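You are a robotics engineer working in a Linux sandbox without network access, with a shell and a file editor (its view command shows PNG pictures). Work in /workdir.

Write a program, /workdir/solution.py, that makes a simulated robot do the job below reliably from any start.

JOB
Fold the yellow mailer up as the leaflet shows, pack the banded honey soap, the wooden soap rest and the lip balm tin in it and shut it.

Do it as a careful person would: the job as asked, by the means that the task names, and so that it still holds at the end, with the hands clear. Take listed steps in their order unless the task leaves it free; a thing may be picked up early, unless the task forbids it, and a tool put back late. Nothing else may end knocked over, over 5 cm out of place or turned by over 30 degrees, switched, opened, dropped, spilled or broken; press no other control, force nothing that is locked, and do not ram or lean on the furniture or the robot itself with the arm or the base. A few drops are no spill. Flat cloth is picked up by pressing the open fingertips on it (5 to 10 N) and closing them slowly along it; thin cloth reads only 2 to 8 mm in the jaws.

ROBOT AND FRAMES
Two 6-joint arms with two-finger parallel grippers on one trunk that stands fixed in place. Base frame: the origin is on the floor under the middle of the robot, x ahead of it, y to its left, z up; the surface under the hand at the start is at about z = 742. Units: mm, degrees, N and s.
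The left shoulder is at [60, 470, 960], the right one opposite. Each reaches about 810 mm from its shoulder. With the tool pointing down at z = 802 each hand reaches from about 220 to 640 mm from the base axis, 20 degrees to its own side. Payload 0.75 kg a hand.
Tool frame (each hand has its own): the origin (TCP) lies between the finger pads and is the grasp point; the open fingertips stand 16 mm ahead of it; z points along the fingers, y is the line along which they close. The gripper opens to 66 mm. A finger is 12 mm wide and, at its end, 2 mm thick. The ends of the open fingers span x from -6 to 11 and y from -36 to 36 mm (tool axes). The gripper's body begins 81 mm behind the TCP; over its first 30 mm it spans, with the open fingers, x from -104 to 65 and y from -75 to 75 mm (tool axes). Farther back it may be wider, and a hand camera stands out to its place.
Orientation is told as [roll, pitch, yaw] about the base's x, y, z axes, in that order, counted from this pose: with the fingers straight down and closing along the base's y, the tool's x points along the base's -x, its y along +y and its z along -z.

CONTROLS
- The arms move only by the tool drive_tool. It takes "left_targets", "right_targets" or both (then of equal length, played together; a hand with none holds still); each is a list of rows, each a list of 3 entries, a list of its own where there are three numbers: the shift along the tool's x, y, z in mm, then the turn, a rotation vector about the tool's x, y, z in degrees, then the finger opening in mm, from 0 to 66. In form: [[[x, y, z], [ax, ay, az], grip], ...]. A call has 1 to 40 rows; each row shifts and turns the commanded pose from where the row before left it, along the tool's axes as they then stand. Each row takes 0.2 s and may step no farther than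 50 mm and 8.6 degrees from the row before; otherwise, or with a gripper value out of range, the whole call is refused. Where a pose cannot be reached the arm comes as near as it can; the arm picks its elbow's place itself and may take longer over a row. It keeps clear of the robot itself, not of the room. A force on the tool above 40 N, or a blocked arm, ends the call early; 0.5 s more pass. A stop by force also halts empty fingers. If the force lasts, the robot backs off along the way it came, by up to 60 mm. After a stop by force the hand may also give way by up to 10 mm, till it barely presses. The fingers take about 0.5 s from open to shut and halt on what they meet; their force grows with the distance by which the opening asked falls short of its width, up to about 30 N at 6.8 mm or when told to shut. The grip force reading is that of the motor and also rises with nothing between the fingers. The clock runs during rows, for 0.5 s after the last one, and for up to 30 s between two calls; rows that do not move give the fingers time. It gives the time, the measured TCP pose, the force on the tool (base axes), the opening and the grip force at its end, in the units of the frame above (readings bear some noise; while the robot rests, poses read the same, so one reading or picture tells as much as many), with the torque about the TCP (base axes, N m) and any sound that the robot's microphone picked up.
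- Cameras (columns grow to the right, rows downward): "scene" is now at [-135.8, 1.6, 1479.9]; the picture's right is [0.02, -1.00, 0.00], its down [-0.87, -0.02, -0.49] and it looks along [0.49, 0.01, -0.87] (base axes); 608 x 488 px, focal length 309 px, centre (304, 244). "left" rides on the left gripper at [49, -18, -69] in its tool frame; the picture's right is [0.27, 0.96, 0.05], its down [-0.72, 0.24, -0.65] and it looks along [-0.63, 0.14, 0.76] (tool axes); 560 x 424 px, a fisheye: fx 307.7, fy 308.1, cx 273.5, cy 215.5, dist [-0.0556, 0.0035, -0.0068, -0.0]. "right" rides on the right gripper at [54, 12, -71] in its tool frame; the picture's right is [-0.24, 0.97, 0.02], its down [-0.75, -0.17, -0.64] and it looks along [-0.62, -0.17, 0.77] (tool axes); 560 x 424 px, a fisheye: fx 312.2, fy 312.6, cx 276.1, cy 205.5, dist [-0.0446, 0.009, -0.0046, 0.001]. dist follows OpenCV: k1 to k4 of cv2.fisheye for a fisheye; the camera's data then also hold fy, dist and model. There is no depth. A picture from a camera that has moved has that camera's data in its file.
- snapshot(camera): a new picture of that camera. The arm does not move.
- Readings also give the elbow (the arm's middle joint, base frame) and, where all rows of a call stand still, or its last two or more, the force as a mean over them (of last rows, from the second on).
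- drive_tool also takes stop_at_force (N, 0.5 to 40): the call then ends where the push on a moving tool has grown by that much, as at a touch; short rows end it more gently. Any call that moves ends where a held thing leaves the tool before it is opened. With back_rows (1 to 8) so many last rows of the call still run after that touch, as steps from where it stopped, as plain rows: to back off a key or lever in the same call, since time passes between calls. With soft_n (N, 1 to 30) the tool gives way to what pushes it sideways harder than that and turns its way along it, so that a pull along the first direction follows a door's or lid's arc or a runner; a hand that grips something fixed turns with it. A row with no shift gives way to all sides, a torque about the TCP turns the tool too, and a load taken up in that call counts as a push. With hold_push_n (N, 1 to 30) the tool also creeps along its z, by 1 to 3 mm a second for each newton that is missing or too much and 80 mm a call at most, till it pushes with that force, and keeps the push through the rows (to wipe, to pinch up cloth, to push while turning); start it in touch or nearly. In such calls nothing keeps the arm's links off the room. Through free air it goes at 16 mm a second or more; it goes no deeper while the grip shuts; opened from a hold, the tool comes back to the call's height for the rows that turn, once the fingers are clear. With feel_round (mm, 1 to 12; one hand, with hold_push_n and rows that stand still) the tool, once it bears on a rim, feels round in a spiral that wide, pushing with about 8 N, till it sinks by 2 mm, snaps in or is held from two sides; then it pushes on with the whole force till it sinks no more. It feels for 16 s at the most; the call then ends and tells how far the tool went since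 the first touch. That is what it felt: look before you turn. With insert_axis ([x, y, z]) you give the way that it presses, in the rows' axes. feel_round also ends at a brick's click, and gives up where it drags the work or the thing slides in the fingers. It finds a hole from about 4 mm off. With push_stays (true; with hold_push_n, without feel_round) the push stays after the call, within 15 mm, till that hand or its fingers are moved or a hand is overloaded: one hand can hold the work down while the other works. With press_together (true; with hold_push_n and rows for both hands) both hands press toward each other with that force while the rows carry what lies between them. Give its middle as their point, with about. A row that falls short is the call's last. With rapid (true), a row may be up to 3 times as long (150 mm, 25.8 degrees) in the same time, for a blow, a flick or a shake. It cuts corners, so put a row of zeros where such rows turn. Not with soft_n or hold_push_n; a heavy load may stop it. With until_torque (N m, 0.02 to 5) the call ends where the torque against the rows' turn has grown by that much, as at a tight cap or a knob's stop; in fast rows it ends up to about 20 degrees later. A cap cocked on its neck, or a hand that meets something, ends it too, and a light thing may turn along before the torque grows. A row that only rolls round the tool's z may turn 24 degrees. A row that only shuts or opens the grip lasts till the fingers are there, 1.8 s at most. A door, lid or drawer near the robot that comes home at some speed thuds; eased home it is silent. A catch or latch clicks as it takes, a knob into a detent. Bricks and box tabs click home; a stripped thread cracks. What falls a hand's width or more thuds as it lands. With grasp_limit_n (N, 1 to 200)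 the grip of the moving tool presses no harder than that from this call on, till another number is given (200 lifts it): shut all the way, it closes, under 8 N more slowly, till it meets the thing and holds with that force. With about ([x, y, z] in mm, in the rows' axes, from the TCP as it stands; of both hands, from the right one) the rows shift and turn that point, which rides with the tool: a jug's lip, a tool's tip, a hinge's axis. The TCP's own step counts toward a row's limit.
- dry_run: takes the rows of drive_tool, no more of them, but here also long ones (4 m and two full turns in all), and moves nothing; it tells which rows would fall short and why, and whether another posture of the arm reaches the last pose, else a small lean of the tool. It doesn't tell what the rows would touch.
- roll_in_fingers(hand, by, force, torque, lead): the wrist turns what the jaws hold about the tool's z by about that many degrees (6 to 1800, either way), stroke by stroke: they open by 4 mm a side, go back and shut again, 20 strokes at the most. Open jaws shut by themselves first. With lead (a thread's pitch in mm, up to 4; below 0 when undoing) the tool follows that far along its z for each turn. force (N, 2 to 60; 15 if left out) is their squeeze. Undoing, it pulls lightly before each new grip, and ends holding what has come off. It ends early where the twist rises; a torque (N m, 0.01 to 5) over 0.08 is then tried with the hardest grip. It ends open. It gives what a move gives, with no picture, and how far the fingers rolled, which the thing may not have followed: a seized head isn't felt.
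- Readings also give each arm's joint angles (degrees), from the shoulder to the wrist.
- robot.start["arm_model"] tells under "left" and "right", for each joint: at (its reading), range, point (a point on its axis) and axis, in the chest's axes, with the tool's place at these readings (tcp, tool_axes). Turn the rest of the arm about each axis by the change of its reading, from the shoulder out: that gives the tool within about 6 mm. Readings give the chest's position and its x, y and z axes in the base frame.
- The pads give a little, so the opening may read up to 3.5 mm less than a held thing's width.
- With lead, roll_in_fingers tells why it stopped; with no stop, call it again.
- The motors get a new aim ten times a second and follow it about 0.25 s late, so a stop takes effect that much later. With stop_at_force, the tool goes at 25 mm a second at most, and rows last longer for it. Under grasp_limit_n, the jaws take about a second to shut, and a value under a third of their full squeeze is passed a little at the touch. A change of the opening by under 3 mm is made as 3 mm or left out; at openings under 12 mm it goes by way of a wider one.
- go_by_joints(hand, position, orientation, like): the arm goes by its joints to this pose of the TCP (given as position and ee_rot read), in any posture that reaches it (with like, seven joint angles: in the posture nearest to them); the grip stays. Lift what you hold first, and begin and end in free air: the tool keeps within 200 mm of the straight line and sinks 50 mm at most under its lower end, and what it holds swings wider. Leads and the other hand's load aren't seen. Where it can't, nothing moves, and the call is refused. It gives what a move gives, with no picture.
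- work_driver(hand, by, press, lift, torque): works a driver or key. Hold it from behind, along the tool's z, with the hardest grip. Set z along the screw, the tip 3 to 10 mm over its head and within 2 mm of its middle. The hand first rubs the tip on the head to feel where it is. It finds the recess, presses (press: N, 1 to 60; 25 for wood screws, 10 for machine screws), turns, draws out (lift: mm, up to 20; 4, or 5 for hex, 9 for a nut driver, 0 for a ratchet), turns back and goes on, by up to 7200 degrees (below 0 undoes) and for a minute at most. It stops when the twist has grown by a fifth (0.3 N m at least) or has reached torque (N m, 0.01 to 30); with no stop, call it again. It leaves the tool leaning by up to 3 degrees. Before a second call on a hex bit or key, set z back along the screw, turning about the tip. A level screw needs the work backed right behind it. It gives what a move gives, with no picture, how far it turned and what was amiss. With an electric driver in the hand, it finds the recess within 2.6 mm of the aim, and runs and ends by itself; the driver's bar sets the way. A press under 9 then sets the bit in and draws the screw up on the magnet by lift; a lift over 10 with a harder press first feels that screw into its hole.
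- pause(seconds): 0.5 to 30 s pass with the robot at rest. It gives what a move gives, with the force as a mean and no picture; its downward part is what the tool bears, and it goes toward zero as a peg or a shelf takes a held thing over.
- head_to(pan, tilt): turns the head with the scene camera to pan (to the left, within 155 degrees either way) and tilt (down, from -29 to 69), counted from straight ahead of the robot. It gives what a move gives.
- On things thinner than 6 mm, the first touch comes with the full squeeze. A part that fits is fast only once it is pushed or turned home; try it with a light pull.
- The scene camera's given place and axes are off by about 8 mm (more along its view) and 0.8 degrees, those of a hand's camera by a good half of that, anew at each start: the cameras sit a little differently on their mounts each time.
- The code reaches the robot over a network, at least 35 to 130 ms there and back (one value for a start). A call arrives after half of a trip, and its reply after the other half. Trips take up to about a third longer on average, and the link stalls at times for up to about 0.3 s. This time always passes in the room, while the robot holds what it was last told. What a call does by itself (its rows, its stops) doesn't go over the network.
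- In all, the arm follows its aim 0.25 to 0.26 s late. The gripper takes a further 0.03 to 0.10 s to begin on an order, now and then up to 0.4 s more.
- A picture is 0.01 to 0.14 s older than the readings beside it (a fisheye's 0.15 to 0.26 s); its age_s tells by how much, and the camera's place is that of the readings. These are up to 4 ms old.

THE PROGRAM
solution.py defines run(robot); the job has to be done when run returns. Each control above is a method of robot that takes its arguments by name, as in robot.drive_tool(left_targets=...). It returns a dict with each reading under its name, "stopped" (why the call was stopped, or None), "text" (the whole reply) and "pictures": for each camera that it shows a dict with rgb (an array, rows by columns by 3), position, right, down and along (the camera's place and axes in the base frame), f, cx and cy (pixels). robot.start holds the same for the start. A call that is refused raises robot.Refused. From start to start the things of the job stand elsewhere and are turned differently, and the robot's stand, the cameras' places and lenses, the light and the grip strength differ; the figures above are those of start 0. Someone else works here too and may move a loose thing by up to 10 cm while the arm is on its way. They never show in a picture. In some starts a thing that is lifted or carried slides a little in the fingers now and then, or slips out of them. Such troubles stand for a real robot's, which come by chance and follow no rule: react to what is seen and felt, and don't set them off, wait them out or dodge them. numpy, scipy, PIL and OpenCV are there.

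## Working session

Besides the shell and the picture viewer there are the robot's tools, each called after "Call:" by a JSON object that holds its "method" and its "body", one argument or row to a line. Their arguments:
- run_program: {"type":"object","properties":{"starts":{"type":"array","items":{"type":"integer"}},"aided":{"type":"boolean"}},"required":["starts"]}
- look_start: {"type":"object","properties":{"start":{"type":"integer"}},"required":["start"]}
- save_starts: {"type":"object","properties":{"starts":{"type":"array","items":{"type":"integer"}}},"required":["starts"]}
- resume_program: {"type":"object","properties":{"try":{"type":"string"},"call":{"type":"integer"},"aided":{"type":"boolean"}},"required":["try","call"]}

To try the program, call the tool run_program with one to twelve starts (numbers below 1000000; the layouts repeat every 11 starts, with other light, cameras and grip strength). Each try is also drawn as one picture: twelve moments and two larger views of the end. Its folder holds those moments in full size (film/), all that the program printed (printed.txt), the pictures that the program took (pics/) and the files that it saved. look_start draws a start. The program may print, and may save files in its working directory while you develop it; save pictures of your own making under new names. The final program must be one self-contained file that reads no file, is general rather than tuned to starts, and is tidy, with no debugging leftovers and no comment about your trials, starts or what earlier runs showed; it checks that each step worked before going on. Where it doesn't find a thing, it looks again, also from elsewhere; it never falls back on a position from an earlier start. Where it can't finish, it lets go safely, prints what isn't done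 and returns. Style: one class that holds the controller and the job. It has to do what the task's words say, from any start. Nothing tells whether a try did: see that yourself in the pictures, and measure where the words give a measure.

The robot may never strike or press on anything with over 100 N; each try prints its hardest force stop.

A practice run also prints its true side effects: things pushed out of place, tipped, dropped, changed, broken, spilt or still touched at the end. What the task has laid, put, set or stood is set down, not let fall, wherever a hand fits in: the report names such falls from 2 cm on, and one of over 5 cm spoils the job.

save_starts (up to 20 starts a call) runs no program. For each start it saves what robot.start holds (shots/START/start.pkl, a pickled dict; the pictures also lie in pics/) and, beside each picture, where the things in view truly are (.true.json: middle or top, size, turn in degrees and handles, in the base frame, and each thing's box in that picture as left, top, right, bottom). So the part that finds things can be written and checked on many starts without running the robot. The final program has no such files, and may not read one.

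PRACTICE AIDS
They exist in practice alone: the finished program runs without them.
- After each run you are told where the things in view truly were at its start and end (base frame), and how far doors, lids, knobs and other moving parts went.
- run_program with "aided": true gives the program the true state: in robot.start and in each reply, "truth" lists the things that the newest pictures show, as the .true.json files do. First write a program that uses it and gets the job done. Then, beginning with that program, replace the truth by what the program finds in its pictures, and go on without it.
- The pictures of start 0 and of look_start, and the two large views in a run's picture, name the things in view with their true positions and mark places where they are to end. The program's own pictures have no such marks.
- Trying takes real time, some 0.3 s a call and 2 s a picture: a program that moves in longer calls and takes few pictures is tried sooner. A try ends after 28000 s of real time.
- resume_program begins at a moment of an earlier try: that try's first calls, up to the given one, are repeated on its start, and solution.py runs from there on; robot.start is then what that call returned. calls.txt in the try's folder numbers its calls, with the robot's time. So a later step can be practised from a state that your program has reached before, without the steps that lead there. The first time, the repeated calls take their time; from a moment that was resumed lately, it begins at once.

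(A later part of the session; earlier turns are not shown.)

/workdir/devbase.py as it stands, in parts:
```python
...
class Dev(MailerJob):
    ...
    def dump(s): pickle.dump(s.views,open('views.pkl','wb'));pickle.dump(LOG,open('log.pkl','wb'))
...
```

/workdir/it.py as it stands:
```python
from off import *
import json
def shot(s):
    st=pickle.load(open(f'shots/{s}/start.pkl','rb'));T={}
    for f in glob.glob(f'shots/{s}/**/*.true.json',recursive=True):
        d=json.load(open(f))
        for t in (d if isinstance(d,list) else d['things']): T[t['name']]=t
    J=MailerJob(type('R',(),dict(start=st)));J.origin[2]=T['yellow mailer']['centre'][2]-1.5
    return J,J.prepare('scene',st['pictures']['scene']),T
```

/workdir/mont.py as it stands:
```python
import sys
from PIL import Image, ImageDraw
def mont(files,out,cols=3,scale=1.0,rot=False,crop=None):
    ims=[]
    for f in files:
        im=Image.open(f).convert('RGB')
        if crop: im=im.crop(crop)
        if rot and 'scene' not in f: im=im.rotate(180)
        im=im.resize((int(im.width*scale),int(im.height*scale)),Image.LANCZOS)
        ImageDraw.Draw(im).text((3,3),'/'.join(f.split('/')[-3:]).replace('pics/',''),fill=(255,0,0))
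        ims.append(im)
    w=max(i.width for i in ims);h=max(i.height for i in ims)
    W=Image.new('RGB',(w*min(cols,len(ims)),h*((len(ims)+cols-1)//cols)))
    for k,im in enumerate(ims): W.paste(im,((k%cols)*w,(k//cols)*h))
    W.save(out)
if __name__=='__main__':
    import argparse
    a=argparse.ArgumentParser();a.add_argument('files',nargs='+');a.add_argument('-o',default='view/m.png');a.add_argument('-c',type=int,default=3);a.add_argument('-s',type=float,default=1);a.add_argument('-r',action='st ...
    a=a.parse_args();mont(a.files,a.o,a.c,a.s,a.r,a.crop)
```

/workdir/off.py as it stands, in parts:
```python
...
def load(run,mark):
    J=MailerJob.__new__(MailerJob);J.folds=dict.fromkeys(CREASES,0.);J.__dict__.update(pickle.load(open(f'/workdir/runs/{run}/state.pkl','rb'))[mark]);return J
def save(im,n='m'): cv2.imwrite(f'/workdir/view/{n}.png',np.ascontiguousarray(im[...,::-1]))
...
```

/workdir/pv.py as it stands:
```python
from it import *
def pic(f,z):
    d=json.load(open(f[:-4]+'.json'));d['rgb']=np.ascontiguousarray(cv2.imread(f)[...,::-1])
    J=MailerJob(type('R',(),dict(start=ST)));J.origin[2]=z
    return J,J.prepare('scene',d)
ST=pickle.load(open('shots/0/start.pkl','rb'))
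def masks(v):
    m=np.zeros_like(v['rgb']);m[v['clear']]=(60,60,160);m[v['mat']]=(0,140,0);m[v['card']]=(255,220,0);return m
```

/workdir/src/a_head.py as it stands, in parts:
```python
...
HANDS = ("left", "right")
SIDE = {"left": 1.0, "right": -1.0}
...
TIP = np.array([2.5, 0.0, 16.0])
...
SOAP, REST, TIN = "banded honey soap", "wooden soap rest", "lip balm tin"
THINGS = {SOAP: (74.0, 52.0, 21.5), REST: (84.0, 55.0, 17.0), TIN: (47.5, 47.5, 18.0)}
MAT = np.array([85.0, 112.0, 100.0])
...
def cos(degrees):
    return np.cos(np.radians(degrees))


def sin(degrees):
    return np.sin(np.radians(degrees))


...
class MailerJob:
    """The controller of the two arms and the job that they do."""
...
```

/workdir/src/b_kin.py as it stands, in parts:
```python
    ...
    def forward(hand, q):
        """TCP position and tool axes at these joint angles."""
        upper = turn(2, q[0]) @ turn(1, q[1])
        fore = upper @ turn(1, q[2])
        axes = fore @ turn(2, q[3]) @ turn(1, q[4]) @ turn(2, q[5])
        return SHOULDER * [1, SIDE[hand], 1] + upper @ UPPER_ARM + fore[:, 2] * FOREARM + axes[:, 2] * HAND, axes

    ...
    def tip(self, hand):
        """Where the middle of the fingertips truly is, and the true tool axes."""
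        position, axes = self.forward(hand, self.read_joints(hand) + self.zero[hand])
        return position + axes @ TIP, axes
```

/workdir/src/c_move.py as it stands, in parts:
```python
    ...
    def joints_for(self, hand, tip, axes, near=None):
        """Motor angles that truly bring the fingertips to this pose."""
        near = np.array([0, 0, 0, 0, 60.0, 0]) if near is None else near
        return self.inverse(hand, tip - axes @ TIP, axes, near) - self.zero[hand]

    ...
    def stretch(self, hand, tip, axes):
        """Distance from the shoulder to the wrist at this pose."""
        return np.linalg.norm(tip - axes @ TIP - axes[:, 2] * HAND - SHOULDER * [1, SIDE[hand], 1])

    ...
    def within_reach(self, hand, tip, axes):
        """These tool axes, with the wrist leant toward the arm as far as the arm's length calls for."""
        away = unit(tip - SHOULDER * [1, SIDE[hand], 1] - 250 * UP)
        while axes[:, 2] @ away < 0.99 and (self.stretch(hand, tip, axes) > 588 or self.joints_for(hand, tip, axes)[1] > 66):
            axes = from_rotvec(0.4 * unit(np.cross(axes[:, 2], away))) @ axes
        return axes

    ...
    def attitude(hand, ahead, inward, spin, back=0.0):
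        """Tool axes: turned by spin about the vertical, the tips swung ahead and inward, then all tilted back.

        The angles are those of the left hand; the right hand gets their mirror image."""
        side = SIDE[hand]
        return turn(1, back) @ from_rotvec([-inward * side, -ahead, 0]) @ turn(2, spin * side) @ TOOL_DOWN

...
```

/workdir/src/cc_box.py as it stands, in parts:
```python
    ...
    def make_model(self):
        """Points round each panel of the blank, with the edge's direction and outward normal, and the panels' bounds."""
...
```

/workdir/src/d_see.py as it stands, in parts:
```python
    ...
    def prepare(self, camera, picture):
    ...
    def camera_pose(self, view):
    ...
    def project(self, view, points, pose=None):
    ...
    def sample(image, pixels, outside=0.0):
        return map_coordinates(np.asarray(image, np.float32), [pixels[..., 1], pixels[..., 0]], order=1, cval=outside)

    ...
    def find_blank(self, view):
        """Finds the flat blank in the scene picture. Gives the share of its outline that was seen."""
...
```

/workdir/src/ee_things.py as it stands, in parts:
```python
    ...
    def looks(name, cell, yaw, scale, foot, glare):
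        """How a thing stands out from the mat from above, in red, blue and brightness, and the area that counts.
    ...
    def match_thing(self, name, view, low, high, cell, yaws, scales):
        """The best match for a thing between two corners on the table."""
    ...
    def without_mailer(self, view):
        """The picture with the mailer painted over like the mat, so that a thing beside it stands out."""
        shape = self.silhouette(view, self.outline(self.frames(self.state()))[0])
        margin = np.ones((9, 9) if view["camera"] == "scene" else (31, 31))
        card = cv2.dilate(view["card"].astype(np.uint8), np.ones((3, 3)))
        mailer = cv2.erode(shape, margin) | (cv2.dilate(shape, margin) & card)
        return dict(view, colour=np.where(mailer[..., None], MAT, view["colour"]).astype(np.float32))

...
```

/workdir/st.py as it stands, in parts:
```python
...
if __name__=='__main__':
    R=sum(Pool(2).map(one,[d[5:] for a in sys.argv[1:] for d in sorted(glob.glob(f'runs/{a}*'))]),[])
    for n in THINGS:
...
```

View /workdir/view/m.png

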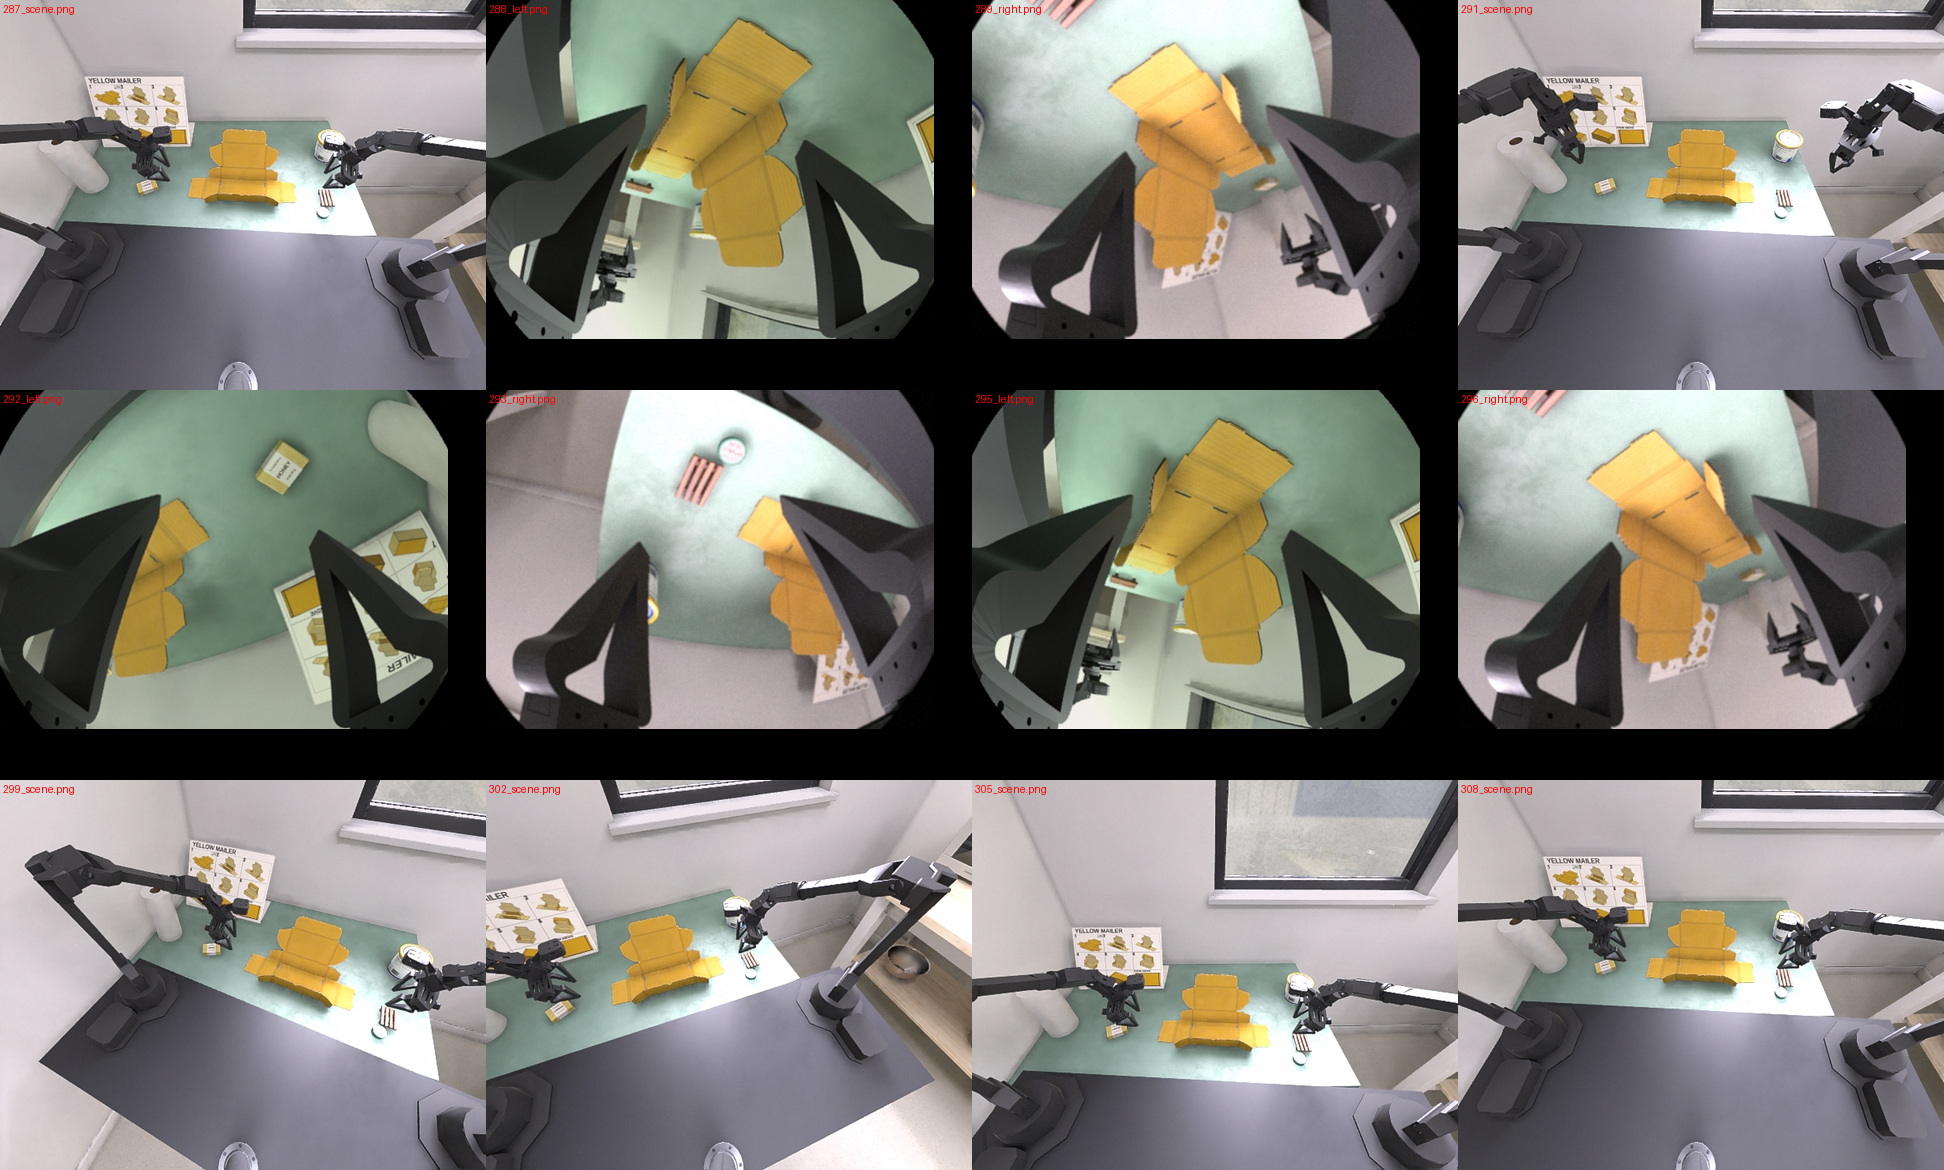

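```bash
cd /workdir && cat off.py | head -30; cat > sv.py <<'E'
from pv import *
def views(run):
    for v in pickle.load(open(f'runs/{run}/views.pkl','rb')):
        yield v
def prep(v):
    J=MailerJob(type('R',(),dict(start=ST)));J.__dict__.update(v['state']);J.model=J.make_model()
    J.read_joints=lambda k:v['joints'][k];J.read_pose=lambda k:J.forward(k,v['joints'][k])
    return J,J.prepare(v['camera'],v)
if __name__=='__main__':
    a,b=int(sys.argv[2]),int(sys.argv[3])
    for v in views(sys.argv[1]):
        if not a<=v['n']<=b or 'group' in v: continue
        J,w=prep(v);c=np.array(v['truth'][TIN]['centre'][:2])
        o=f"{v['n']} {v['camera']} true {c}"
        for ver in (w,J.without_mailer(w)):
            t=J.match_thing(TIN,ver,(210,-620),(720,680),4.0,[0],[1]);o+=f" | {t['score']:.2f} {t['place']}"
        t=J.match_thing(TIN,w,c-48,c+48,4.0,[0],[1]);o+=f" | near {t['score']:.2f} {t['place']}"
        print(o)
E
python3 sv.py 088_start149 259 302
```

```text
"""offline helpers: J = job object with a saved state"""
import pickle,glob,numpy as np,cv2
np.set_printoptions(precision=1,suppress=True,linewidth=200)
exec(''.join(open(f).read() for f in sorted(glob.glob('/workdir/src/*.py'))))
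exec(open('/workdir/hull.py').read())
def load(run,mark):
    J=MailerJob.__new__(MailerJob);J.folds=dict.fromkeys(CREASES,0.);J.__dict__.update(pickle.load(open(f'/workdir/runs/{run}/state.pkl','rb'))[mark]);return J
def save(im,n='m'): cv2.imwrite(f'/workdir/view/{n}.png',np.ascontiguousarray(im[...,::-1]))
def chk(J,h,st,grip=0,folds=None,tag='',lim=8):
    q=J.joints_for(h,st['tip'],st['axes']);w=st['tip']-st['axes'][:,2]*216
    print(tag,h[0],'str %.0f'%J.stretch(h,st['tip'],st['axes']),'wx %.0f'%w[0],'q',q[3:].round().astype(int),near(J,h,st['tip'],st['axes'],st.get('grip',grip),folds,lim))
import sys
class Dry(MailerJob):
    """plays steps with perfect tracking and reports environment / joint / hand-hand trouble"""
    def __init__(s,X=380,Y=0,size=(212,114,61),z=735,yaw=0,folds={},show=False):
        st=pickle.load(open('/workdir/shots/0/start.pkl','rb'));MailerJob.__init__(s,type('R',(),dict(start=st)))
        s.origin=np.array([X,Y,z],float);s.size=np.array(size,float);s.yaw=yaw;s.touches=[0];s.folds.update(folds);s.show=show
        for h in HANDS: s.aim[h]=s.command[h]=s.joints_for(h,np.array([320,300*SIDE[h]+.8*Y,z+150.]),s.attitude(h,0,0,-60))
        s.aims={h:[] for h in HANDS};print('##',X,Y,size)
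    def read_joints(s,h): return s.aim[h] if hasattr(s,'aims') else MailerJob.read_joints(s,h)
    def motor_aim(s,h): s.aims[h].append(s.aim[h]);return MailerJob.motor_aim(s,h)
    def locate(s,*a,**k): pass
    def settle(s,*a,**k): pass
    def dwell(s,*a,**k): pass
    def move_both(s,st,step=30.,free=False,**o):
        f=sys._getframe(1)
        while f.f_code.co_name=='move': f=f.f_back
        s.aims={h:[s.aim[h]] for h in HANDS};P={h:s.plan(h,p,step) for h,p in st.items()};w={}
        def low(k,v,lim):
            if v<lim: w[k]=min(w.get(k,1e9),round(v))
260 scene true [ 306. -300.] | 0.47 [ 662. -620.] | 0.47 [ 662. -620.] | near 0.46 [ 302. -304.]
261 left true [ 306. -300.] | 0.37 [374. 428.] | 0.37 [374. 428.] | near 0.00 [ 258. -348.]
262 right true [ 306. -300.] | 0.51 [ 230. -364.] | 0.51 [ 230. -364.] | near 0.41 [ 258. -348.]
264 left true [ 306. -300.] | 0.44 [ 390. -308.] | 0.44 [ 390. -308.] | near 0.24 [ 350. -316.]
265 right true [ 306. -300.] | 0.62 [ 238. -176.] | 0.62 [ 238. -176.] | near 0.56 [ 350. -256.]
268 scene true [ 306. -300.] | 0.45 [ 298. -304.] | 0.45 [ 298. -304.] | near 0.49 [ 294. -308.]
271 scene true [ 306. -300.] | 0.46 [ 362. -328.] | 0.46 [ 362. -328.] | near 0.44 [ 310. -304.]
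274 scene true [ 306. -300.] | 0.44 [ 346. -324.] | 0.44 [ 346. -324.] | near 0.44 [ 294. -308.]
277 scene true [ 306. -300.] | 0.43 [ 302. -304.] | 0.43 [ 302. -304.] | near 0.46 [ 302. -304.]
279 scene true [ 306. -300.] | 0.45 [358. 656.] | 0.45 [358. 656.] | near 0.46 [ 302. -304.]
280 left true [ 306. -300.] | 0.38 [374. 428.] | 0.38 [374. 428.] | near -0.00 [ 258. -348.]
281 right true [ 306. -300.] | 0.44 [ 230. -372.] | 0.44 [ 230. -372.] | near 0.34 [ 258. -348.]
283 left true [ 306. -300.] | 0.43 [ 390. -312.] | 0.44 [ 426. -168.] | near 0.49 [ 350. -316.]
284 right true [ 306. -300.] | 0.62 [ 266. -192.] | 0.62 [ 266. -192.] | near 0.64 [ 350. -256.]
287 scene true [ 306. -300.] | 0.45 [ 298. -304.] | 0.45 [ 298. -304.] | near 0.50 [ 294. -308.]
290 scene true [ 306. -300.] | 0.46 [ 718. -400.] | 0.46 [ 718. -400.] | near 0.44 [ 310. -304.]
293 scene true [ 306. -300.] | 0.43 [ 346. -324.] | 0.43 [ 346. -324.] | near 0.44 [ 294. -304.]
296 scene true [ 306. -300.] | 0.44 [ 302. -304.] | 0.44 [ 302. -304.] | near 0.47 [ 302. -304.]
297 scene true [ 306. -300.] | 0.44 [ 302. -304.] | 0.44 [ 302. -304.] | near 0.48 [ 302. -304.]
302 right true [ 306. -300.] | 0.55 [ 222. -232.] | 0.55 [ 222. -232.] | near 0.58 [ 298. -300.]
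```

```bash
cd /workdir && cat > rv.py <<'E'
from sv import *
def rect(J,w,c,r=80,cell=.5,key='colour',name=TIN):
    x,y=np.mgrid[c[0]-r:c[0]+r:cell,c[1]-r:c[1]+r:cell]
    px=J.project(w,np.stack([x,y,np.full_like(x,J.origin[2]+THINGS[name][2])],-1))
    return cv2.remap(w[key],px.astype(np.float32),None,cv2.INTER_CUBIC)
if __name__=='__main__':
    ims=[]
    for v in views(sys.argv[1]):
        if v['n'] not in map(int,sys.argv[2:]): continue
        J,w=prep(v);c=np.array(v['truth'][TIN]['centre'][:2])
        ims.append(np.vstack([rect(J,w,c,key='rgb'),np.clip(rect(J,w,c),0,255).astype(np.uint8)]))
    save(np.hstack(ims))
E
python3 rv.py 088_start149 260 262 268 271 302; python3 mont.py runs/087_start149/pics/{485,504,548,567}_right.png -c 4 -s 0.8 -o view/n.png; grep pin runs/088_start149/printed.txt
```

```text
59 pin  tin 0.64>0.70 [ 336. -194.] y0 w44 err[-2.4  0.4] y85 w46.0
116 pin rest 0.89>0.83 [ 497. -212.] y25 w53 err[-4.4 -3.6] y-0 w53.0
302 pin  tin 0.62>0.31 [ 190. -236.] y0 w44 err[-111.1   65.2] y85 w46.0
355 pin  tin 0.61>0.31 [ 190. -234.] y0 w44 err[-111.1   67.2] y85 w46.0
408 pin  tin 0.61>0.27 [ 282. -212.] y0 w44 err[-19.1  89.2] y85 w46.0
461 pin  tin 0.67>0.25 [ 243. -280.] y0 w44 err[-58.1  21.2] y85 w46.0
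```

View /workdir/view/m.png

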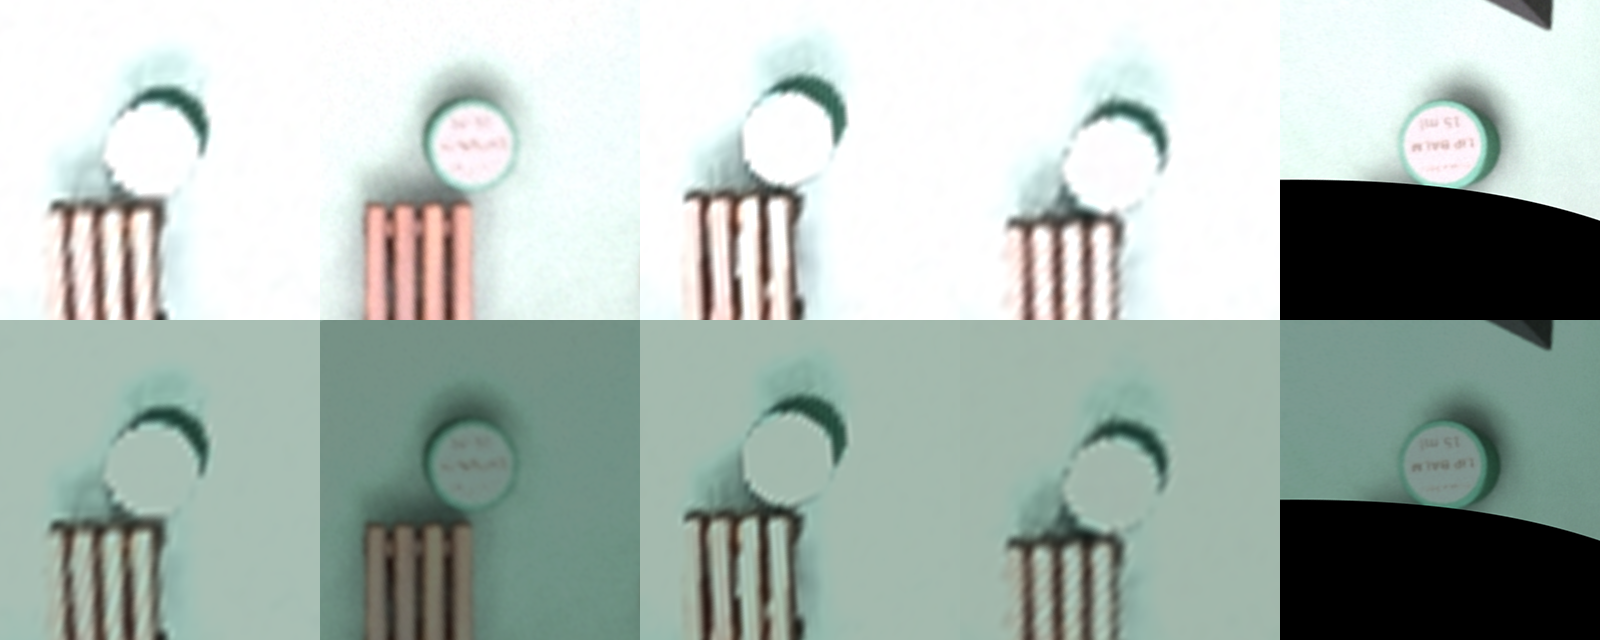

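View /workdir/view/n.png

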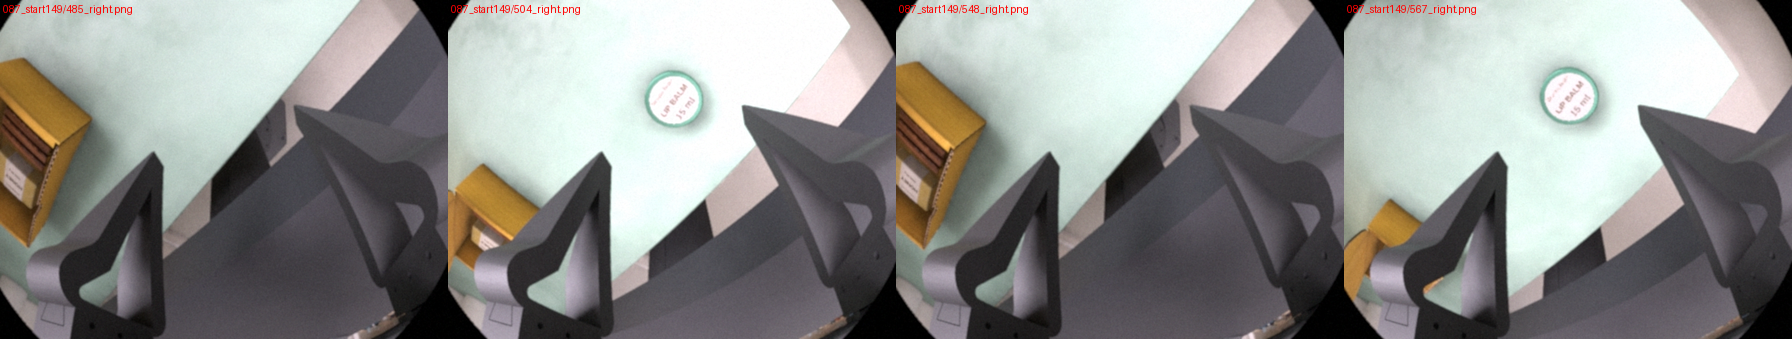

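Call:
{"method": "save_starts", "body": {
  "starts": [2008,2019,2030,2041,2052,2063,2074,2085,2096,2107,2118,2129,2140,2151,2162,2173,2184,2195,2206,2217]
}}

```text
shots/2008: start.pkl, pics/000_scene.true.json, pics/000_right.true.json, pics/000_left.true.json
shots/2019: start.pkl, pics/000_scene.true.json, pics/000_right.true.json, pics/000_left.true.json
shots/2030: start.pkl, pics/000_scene.true.json, pics/000_right.true.json, pics/000_left.true.json
shots/2041: start.pkl, pics/000_scene.true.json, pics/000_right.true.json, pics/000_left.true.json
shots/2052: start.pkl, pics/000_scene.true.json, pics/000_right.true.json, pics/000_left.true.json
shots/2063: start.pkl, pics/000_scene.true.json, pics/000_right.true.json, pics/000_left.true.json
shots/2074: start.pkl, pics/000_scene.true.json, pics/000_right.true.json, pics/000_left.true.json
shots/2085: start.pkl, pics/000_scene.true.json, pics/000_right.true.json, pics/000_left.true.json
shots/2096: start.pkl, pics/000_scene.true.json, pics/000_right.true.json, pics/000_left.true.json
shots/2107: start.pkl, pics/000_scene.true.json, pics/000_right.true.json, pics/000_left.true.json
shots/2118: start.pkl, pics/000_scene.true.json, pics/000_right.true.json, pics/000_left.true.json
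shots/2129: start.pkl, pics/000_scene.true.json, pics/000_right.true.json, pics/000_left.true.json
shots/2140: start.pkl, pics/000_scene.true.json, pics/000_right.true.json, pics/000_left.true.json
shots/2151: start.pkl, pics/000_scene.true.json, pics/000_right.true.json, pics/000_left.true.json
shots/2162: start.pkl, pics/000_scene.true.json, pics/000_right.true.json, pics/000_left.true.json
shots/2173: start.pkl, pics/000_scene.true.json, pics/000_right.true.json, pics/000_left.true.json
shots/2184: start.pkl, pics/000_scene.true.json, pics/000_right.true.json, pics/000_left.true.json
shots/2195: start.pkl, pics/000_scene.true.json, pics/000_right.true.json, pics/000_left.true.json
shots/2206: start.pkl, pics/000_scene.true.json, pics/000_right.true.json, pics/000_left.true.json
shots/2217: start.pkl, pics/000_scene.true.json, pics/000_right.true.json, pics/000_left.true.json
```

```bash
cd /workdir && cat t2.py; ls runs/*/views.pkl | wc -l; ls runs/*/views.pkl | tail -60 | cut -d/ -f2 | tr '\n' ' '; nproc; free -g | head -2; ls shots/0 shots/0/pics; cat shots/0/pics/*right.true.json | head -c 600
```

```text
from it import *
import os
from multiprocessing import Pool
def one(s):
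    J,v,T=shot(s)
    D=(lambda d:d if isinstance(d,list) else d['things'])(json.load(open(f'shots/{s}/pics/000_scene.true.json')))
    if TIN not in {t['name'] for t in D}: return
    J.find_blank(v);J.model=J.make_model();c=np.array(T[TIN]['centre'][:2])
    t=J.spot(TIN,v,c-110,c+110)
    if np.linalg.norm(t['place']-c)<45: c=t['place']
    px=J.project(v,np.array([[*(c+44*np.array([cos(a),sin(a)])),J.origin[2]+12] for a in range(0,360,20)]))
    col=v['colour'].copy();cv2.fillPoly(col,[px.astype(np.int32)],np.median([J.sample(l,px) for l in cv2.split(col)],1).tolist())
    f=J.spot(TIN,dict(v,colour=col));n=min(D,key=lambda d:np.linalg.norm(np.array(d.get('centre',d.get('top')))[:2]-f['place']))
    return s,t['score'],f['score'],f['place'],n['name'],np.linalg.norm(np.array(n.get('centre',n.get('top')))[:2]-f['place'])
if __name__=='__main__':
    R=[r for r in Pool(2).map(one,sorted(map(int,os.listdir('shots')))) if r]
    print(len(R),np.percentile([r[1] for r in R],[0,5,50])*100,np.percentile([r[2] for r in R],[50,95,100])*100)
    for r in sorted(R,key=lambda r:r[1]-r[2])[:10]: print('%d %.2f %.2f %s %s %d'%r)
107
049_start0 050_start0 051_start0 052_start0 053_start0 054_start0 055_start0 056_start0 057_start0 058_start0 059_start1 059_start2 059_start3 059_start9 061_start0 061_start1 061_start2 061_start4 062_start0 063_start0 064_start1 064_start2 064_start3 064_start4 064_start5 065_start5 066_start5 067_start10 067_start6 067_start7 067_start8 067_start9 068_start10 069_start2 069_start8 070_start8 071_start40 071_start42 071_start43 071_start44 071_start45 081_start1004 081_start1055 081_start120 081_start127 083_start112 083_start130 083_start131 084_start128 084_start132 084_start134 084_start137 085_start130 085_start131 085_start134 085_start137 086_start130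 086_start137 088_start139 088_start149 2
               total        used        free      shared  buff/cache   available
Mem:               3           0           3           0           0           3
shots/0:
pics
start.pkl

shots/0/pics:
000_left.json
000_left.png
000_left.true.json
000_right.json
000_right.png
000_right.true.json
000_scene.json
000_scene.png
000_scene.true.json
{"time_s": 0.0, "things": [{"name": "yellow mailer", "centre": [333.0, -40.0, 744.0], "size": [212.0, 114.0, 3.0], "yaw": -99.0, "tilt": 0, "foot_top_z": [742.0, 745.0], "box": [340, -46, 517, 81]}, {"name": "banded honey soap", "centre": [450.0, 317.0, 753.0], "size": [79.0, 55.0, 22.0], "yaw": 56.0, "tilt": 0, "foot_top_z": [742.0, 765.0], "box": [554, 56, 597, 118]}, {"name": "yellow mailer inside", "top": [337.0, -41.0, 745.0], "size": [167.0, 87.0], "yaw": -99.0}, {"name": "wooden soap rest", "centre": [491.0, -316.0, 751.0], "size": [86.0, 57.0, 17.0], "yaw": 89.0, "tilt": 0, "foot_top_z
```

```bash
cd /workdir && mkdir -p ds && cat > mkds.py <<'E'
from sv import *
import os
from multiprocessing import Pool
def put(kind,tag,J,w,c,lo,hi):
    v={k:x for k,x in w.items() if k in('camera','joints','seat','f','fy','cx','cy','dist','rgb')}
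    gain=(w['colour'].reshape(-1,3).sum(0)/w['rgb'].reshape(-1,3).sum(0))
    pickle.dump(dict(state={k:getattr(J,k) for k in('origin','yaw','size','zero','mount','folds')},v=v,gain=gain,card=np.packbits(w['card']),c=c,lo=lo,hi=hi),open(f'ds/{kind}_{tag}.pkl','wb'))
LO,HI=np.array((210,-620)),np.array((720,680))
def start(s):
    if os.path.exists(f'ds/start_{s}.pkl'): return
    J,v,T=shot(s)
    D=json.load(open(f'shots/{s}/pics/000_scene.true.json'))['things']
    t=[t for t in D if t['name']==TIN]
    if not t: return
    J.find_blank(v);c=np.array(t[0]['centre'][:2])+J.origin[:2]-T['yellow mailer']['centre'][:2]
    put('start',s,J,v,c,LO,HI)
def one(run):
    k=0
    try: V=list(views(run))
    except Exception: return
    toff=next((v['toff'][0][:2] for v in V[::-1] if v.get('toff')),np.zeros(2))
    for v in V:
        if not v['state']['zero']['left'].any() or TIN not in (v['truth'] or {}): continue
        c=np.array(v['truth'][TIN]['centre'][:2])+toff;h=v['camera']
        if np.linalg.norm(c-v['state']['origin'][:2])<100: continue
        tag=f"{run}_{v['n']}"
        if 'group' in v:
            k+=1
            if h!='scene' and k%40 in(2,3): put('far',tag,*prep(v),c,LO,HI)
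            continue
        J,w=prep(v)
        if h=='scene':
            if v['n']%3==0 or v['n']>400: put('scene',tag,J,w,c,LO,HI)
            continue
        p,R=J.forward(h,v['joints'][h]+J.zero[h]);tip=p+R@TIP
        if np.linalg.norm(tip[:2]-c)<110 and abs(tip[2]-J.origin[2]-100)<8 and R[2,2]<-.93: put('close',tag,J,w,c,tip[:2]-150,tip[:2]+150)
        elif tip[2]>1000: put('park',tag,J,w,c,LO,HI)
if __name__=='__main__':
    P=Pool(2);P.map(start,sorted(map(int,os.listdir('shots'))));P.map(one,[d[5:] for a in sys.argv[1:] for d in sorted(glob.glob(f'runs/{a}*')) if os.path.exists(d+'/views.pkl')],1)
E
export OMP_NUM_THREADS=1 OPENBLAS_NUM_THREADS=1; time python3 mkds.py 059 06 07 08; ls ds | cut -d_ -f1 | uniq -c
```

```text
     72 close
    132 far
     30 park
    215 scene
    160 start
real	0m44.810s
user	1m17.355s
sys	0m3.359s
```

```bash
cd /workdir && cat > ev.py <<'E'
from pv import *
from multiprocessing import Pool
cv2.setNumThreads(1)
JJ=MailerJob(type('R',(),dict(start=ST)))
def get(f):
    d=pickle.load(open(f,'rb'));JJ.__dict__.update(d['state']);v=d['v'];v['colour']=(v['rgb']*d['gain']).astype(np.float32)
    v['card']=np.unpackbits(d['card'])[:v['rgb'].size//3].reshape(v['rgb'].shape[:2]).astype(bool)
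    return JJ,v,d
def rect(J,v,lo,hi,cell):
    x,y=np.mgrid[lo[0]:hi[0]:cell,lo[1]:hi[1]:cell]
    px=J.project(v,np.stack([x,y,np.full_like(x,J.origin[2]+18)],-1))
    return x,y,cv2.remap(v['colour'],px.astype(np.float32),None,cv2.INTER_LINEAR,borderValue=MAT.tolist())
def ncc(J,v,lo,hi,gate=True):
    cell=4.;x,y,im=rect(J,v,lo,hi,cell)
    red,green,blue=cv2.split(np.log(8+cv2.GaussianBlur(im,(0,0),.6+1.4/cell)))
    layers=[np.clip(red-green,-0.4,0.5),np.maximum(blue-green,-0.9),np.maximum(green,3.8)/2]
    own=((green>4.85)&(blue-green>-0.2)).astype(np.float32)
    eye=J.camera_pose(v)[0]-np.r_[np.add(lo,hi)/2,J.origin[2]];foot=.8*18*eye[:2]/eye[2];S=[]
    for glare in (0,1.2):
        picture,area=J.looks(TIN,cell,0,1,foot,glare)
        spread=cv2.filter2D(sum(l**2 for l in layers),-1,area)-sum(cv2.filter2D(l,-1,area)**2 for l in layers)/area.sum()
        s=sum(cv2.filter2D(l,-1,picture[...,k]) for k,l in enumerate(layers))/np.sqrt(spread+.002*area.sum())
        if gate: s*=np.minimum(cv2.filter2D(own,-1,area)/(.25*area.sum()),1)
        S.append(s)
    return x,y,np.max(S,0)
def ring(J,v,lo,hi,a=.8,eps=.01,power=3,cell=2.,blur=1.,radii=(19,21,23),n=32):
    x,y,im=rect(J,v,lo,hi,cell)
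    red,green,blue=cv2.split(np.log(8+cv2.GaussianBlur(im,(0,0),blur)))
    slope=np.array(np.gradient(red-a*green,cell));slope/=np.sqrt((slope**2).sum(0)+eps**2)
    S=np.zeros((len(radii),)+x.shape,np.float32)
    for t in np.arange(n)*360/n:
        f=(np.maximum(-cos(t)*slope[0]-sin(t)*slope[1],0)**power).astype(np.float32)
        for k,r in enumerate(radii): S[k]+=cv2.warpAffine(f,np.array([[1,0,-r*sin(t)/cell],[0,1,-r*cos(t)/cell]]),f.shape[::-1])/n
    return x,y,S.max(0)
def evalone(arg):
    f,specs=arg;J,v,d=get(f);out=[]
    for sp in specs:
        x,y,S=eval(sp)(J,v,d['lo'],d['hi']);far=np.hypot(x-d['c'][0],y-d['c'][1])
        k=np.where(far>40,S,-1).argmax()
        out.append((S[far<(22 if 'ds/start' in f else 14)].max(initial=0),S.flat[k],x.flat[k],y.flat[k]))
    return out
if __name__=='__main__':
    specs=sys.argv[2:]
    for kind in sys.argv[1].split(','):
        F=sorted(glob.glob(f'ds/{kind}_*'));R=np.array(Pool(2).map(evalone,[(f,specs) for f in F]))
        print(kind,len(F))
        for k,sp in enumerate(specs):
            a=R[:,k];m=a[:,0]-a[:,1]
            print(f'  {sp[-34:]:34s} true',(np.percentile(a[:,0],[0,5,25,50])*100).astype(int),'false',(np.percentile(a[:,1],[50,95,100])*100).astype(int),'wrong',(m<0).sum(),'close',(m<.1).sum(),[F[i].split('_',1)[1][:-4].replace('start','') for i in m.argsort()[:4]])
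E
export OMP_NUM_THREADS=1 OPENBLAS_NUM_THREADS=1; time python3 ev.py start,scene,park,far,close ncc ring 'partial(ring,a=1,eps=.005)' 'partial(ring,a=.5,eps=.015,power=6)' 'partial(ring,power=8,eps=.006)'
```

```text
start 160
  ncc                                true [44 55 73 79] false [46 51 57] wrong 1 close 9 ['1087', '1052', '1019', '1030']
  ring                               true [36 68 85 89] false [46 55 62] wrong 1 close 2 ['127', '1024', '22', '1084']
  partial(ring,a=1,eps=.005)         true [45 70 87 91] false [58 64 76] wrong 1 close 3 ['127', '1084', '1046', '2129']
  artial(ring,a=.5,eps=.015,power=6) true [31 53 75 82] false [35 44 51] wrong 1 close 4 ['127', '1084', '22', '1024']
  partial(ring,power=8,eps=.006)     true [31 64 83 87] false [36 45 53] wrong 1 close 1 ['127', '1084', '1024', '22']
scene 215
  ncc                                true [36 41 64 77] false [44 53 57] wrong 22 close 38 ['088_139_51', '088_139_84', '071_40_54', '088_139_81']
  ring                               true [35 46 69 86] false [42 51 57] wrong 9 close 12 ['081_127_72', '088_149_54', '081_127_96', '088_149_111']
  partial(ring,a=1,eps=.005)         true [37 49 70 89] false [56 61 71] wrong 18 close 45 ['088_149_72', '088_149_93', '088_149_111', '088_149_51']
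  artial(ring,a=.5,eps=.015,power=6) true [28 38 52 78] false [34 42 49] wrong 1 close 39 ['088_149_111', '088_149_324', '081_127_129', '088_149_480']
  partial(ring,power=8,eps=.006)     true [29 40 65 84] false [34 41 45] wrong 7 close 11 ['088_149_54', '081_127_72', '088_149_51', '081_127_96']
park 30
  ncc                                true [ 0  0  0 10] false [44 53 56] wrong 27 close 29 ['088_139_71', '088_139_52', '088_149_280', '088_149_314']
  ring                               true [ 0  0  0 39] false [40 56 61] wrong 15 close 15 ['088_139_52', '088_139_71', '088_139_381', '088_149_314']
  partial(ring,a=1,eps=.005)         true [ 3  4  6 49] false [50 59 63] wrong 15 close 15 ['088_139_52', '088_139_71', '088_139_381', '088_149_94']
  artial(ring,a=.5,eps=.015,power=6) true [ 0  0  0 24] false [28 37 43] wrong 15 close 15 ['088_139_52', '088_139_71', '088_149_386', '088_149_94']
  partial(ring,power=8,eps=.006)     true [ 0  0  0 37] false [32 45 48] wrong 15 close 15 ['088_139_52', '088_139_71', '088_149_75', '088_149_94']
far 132
  ncc                                true [ 0  0 10 56] false [49 62 67] wrong 60 close 74 ['081_127_270', '081_127_102', '063_0_306', '064_3_95']
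  ring                               true [ 0  0  0 47] false [45 55 59] wrong 60 close 78 ['081_127_102', '064_5_98', '067_6_96', '064_2_239']
  partial(ring,a=1,eps=.005)         true [ 0  0  1 48] false [51 61 65] wrong 68 close 82 ['085_137_129', '064_2_239', '071_45_102', '067_6_96']
  artial(ring,a=.5,eps=.015,power=6) true [ 0  0  0 35] false [31 39 47] wrong 57 close 84 ['064_5_98', '081_127_102', '067_6_96', '064_3_95']
  partial(ring,power=8,eps=.006)     true [ 0  0  0 40] false [36 44 49] wrong 57 close 76 ['064_5_98', '081_127_102', '067_6_96', '071_45_102']
close 72
  ncc                                true [27 30 50 71] false [24 37 41] wrong 4 close 5 ['085_130_62', '085_130_86', '085_130_110', '085_130_134']
  ring                               true [57 89 92 94] false [41 56 59] wrong 0 close 0 ['085_137_110', '064_3_56', '071_44_58', '081_120_60']
  partial(ring,a=1,eps=.005)         true [57 88 95 96] false [44 63 65] wrong 0 close 0 ['085_137_110', '084_137_59', '071_43_433', '085_137_60']
  artial(ring,a=.5,eps=.015,power=6) true [50 78 84 87] false [29 40 44] wrong 0 close 0 ['085_137_110', '088_149_461', '064_3_56', '067_10_58']
  partial(ring,power=8,eps=.006)     true [55 88 91 93] false [33 45 46] wrong 0 close 0 ['085_137_110', '064_3_56', '071_44_58', '067_10_58']
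real	2m49.786s
user	5m17.188s
sys	0m10.008s
```

```bash
cd /workdir && cat > ev2.py <<'E'
from ev import *
sp=sys.argv[1];ims=[]
for kind,n in (('start',8),('scene',8),('park',16),('close',8)):
    F=sorted(glob.glob(f'ds/{kind}_*'));R=np.array(Pool(2).map(evalone,[(f,[sp]) for f in F]))[:,0]
    order=[i for i in (R[:,0]-R[:,1]).argsort() if R[i,0]>.05][:n]
    order+=order[-1:]*(n-len(order))
    for i in order:
        J,v,d=get(F[i]);pair=[]
        for c,s in ((d['c'],R[i,0]),(R[i,2:],R[i,1])):
            im=np.clip(rect(J,v,c-50,c+50,1.)[2][:100,:100]*1.3,0,255).astype(np.uint8);cv2.putText(im,f'{s:.2f}',(2,12),0,.4,(255,0,0));pair.append(im)
        im=np.hstack(pair+[np.zeros((100,6,3),np.uint8)]);cv2.putText(im,F[i][3:-4].replace('_start','_'),(2,95),0,.4,(255,0,255));ims.append(im)
save(np.vstack([np.hstack(ims[k:k+8]) for k in range(0,len(ims),8)]))
E
export OMP_NUM_THREADS=1 OPENBLAS_NUM_THREADS=1; python3 ev2.py 'partial(ring,power=8,eps=.006)'
```

```text
(no output)
```

View /workdir/view/m.png

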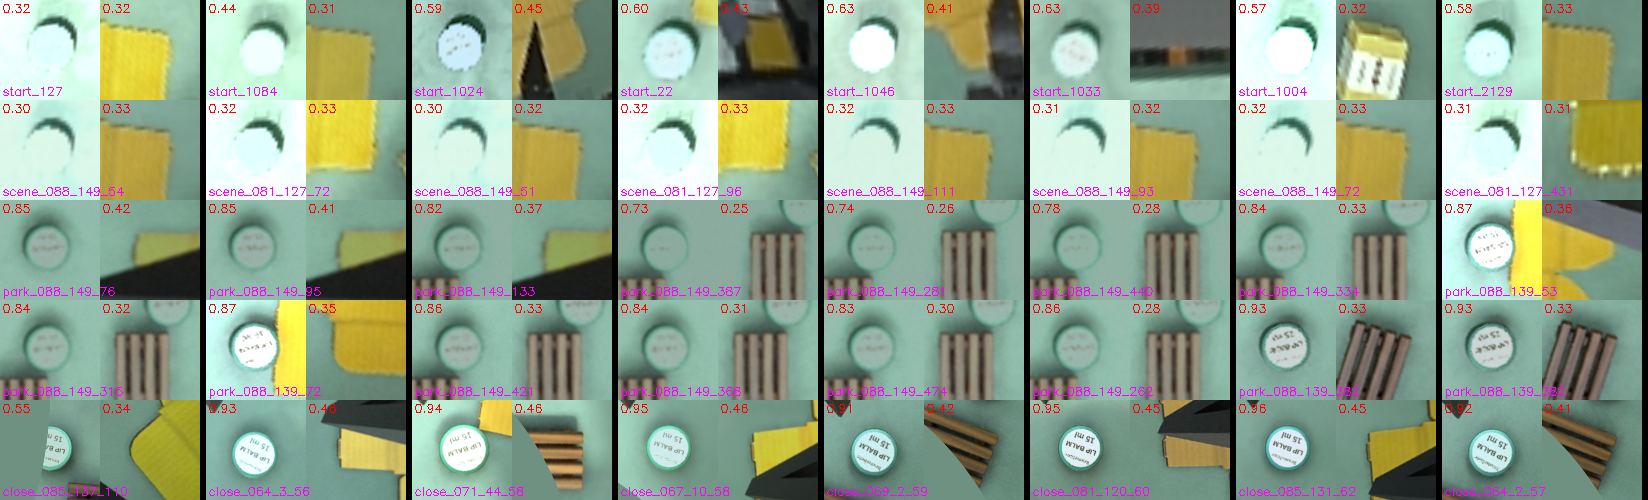

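```bash
cd /workdir && cat > cov.py <<'E'
from sv import *
V={v['camera']:v for v in views('088_start149') if v['n'] in(261,262)}
x,y=np.mgrid[200:720:4.,-620:680:4.];ims=[]
stands=[(290,370,1030,0,0,-45),(430,330,1030,0,0,-45),(430,330,1030,0,0,20),(430,330,1030,0,0,-110),(400,370,1030,10,0,0),(290,370,1030,0,0,-110)]
for st in stands:
    tot=np.zeros(x.shape+(3,),np.uint8)
    for k,h in enumerate(HANDS):
        J,w=prep(V[h]);free=cv2.erode((cv2.medianBlur(w['rgb'][...,1],9)>(75 if h=='left' else 105)).astype(np.uint8),np.ones((5,5)))
        tip=np.array([st[0],st[1]*SIDE[h],st[2]],float);ax=J.within_reach(h,tip,J.attitude(h,*st[3:]))
        w['joints']={h:J.joints_for(h,tip,ax)}
        vis=J.sample(free,J.project(w,np.stack([x,y,np.full_like(x,760)],-1)))>.5
        tot[...,k]=255*cv2.erode(vis.astype(np.uint8),np.ones((9,9)))
        if h=='left': print(st,w['joints'][h].round(),round(J.stretch(h,tip,ax)))
    tot[::25]=90;tot[:,5::25]=90
    ims.append(np.pad(tot[::-1,::-1],((3,3),(3,3),(0,0)),constant_values=255))
save(np.vstack([np.hstack(ims[:3]),np.hstack(ims[3:])]))
E
python3 cov.py; python3 - <<'E'
import glob,json,numpy as np
P=[t['centre'][:2] for f in glob.glob('/workdir/shots/*/pics/000_scene.true.json') for t in json.load(open(f))['things'] if t['name']=='lip balm tin']
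print(sorted({(round(a,-1),round(b,-1)) for a,b in P}))
T={}
for f in glob.glob('/workdir/shots/*/pics/000_scene.true.json'):
    for t in json.load(open(f))['things']:
        if 'mailer' not in t['name']: T.setdefault(t['name'],[]).append(t.get('tilt'))
print({k:(len(v),set(v)) for k,v in T.items()})
E
```

```text
(290, 370, 1030, 0, 0, -45) [-24. -20. 113.   1.  86.  22.] 382
(430, 330, 1030, 0, 0, -45) [-21.   7.  83.   1.  88.  25.] 490
(430, 330, 1030, 0, 0, 20) [-21.   7.  83.   1.  88. -39.] 490
(430, 330, 1030, 0, 0, -110) [-21.   7.  84.   1.  88.  90.] 488
(400, 370, 1030, 10, 0, 0) [-18.  -7. 101.   4.  75. -18.] 428
(290, 370, 1030, 0, 0, -110) [-24. -20. 113.   1.  86.  87.] 380
[(310.0, -300.0), (330.0, -300.0), (330.0, -270.0), (340.0, -190.0), (360.0, -220.0), (370.0, -300.0), (370.0, -230.0), (380.0, -190.0), (410.0, -240.0), (430.0, -180.0)]
{'banded honey soap': (160, {0}), 'wooden soap rest': (160, {0}), 'lip balm tin': (160, {0}), 'surface cleaner bottle': (4, {0}), 'kitchen roll': (1, {0})}
```

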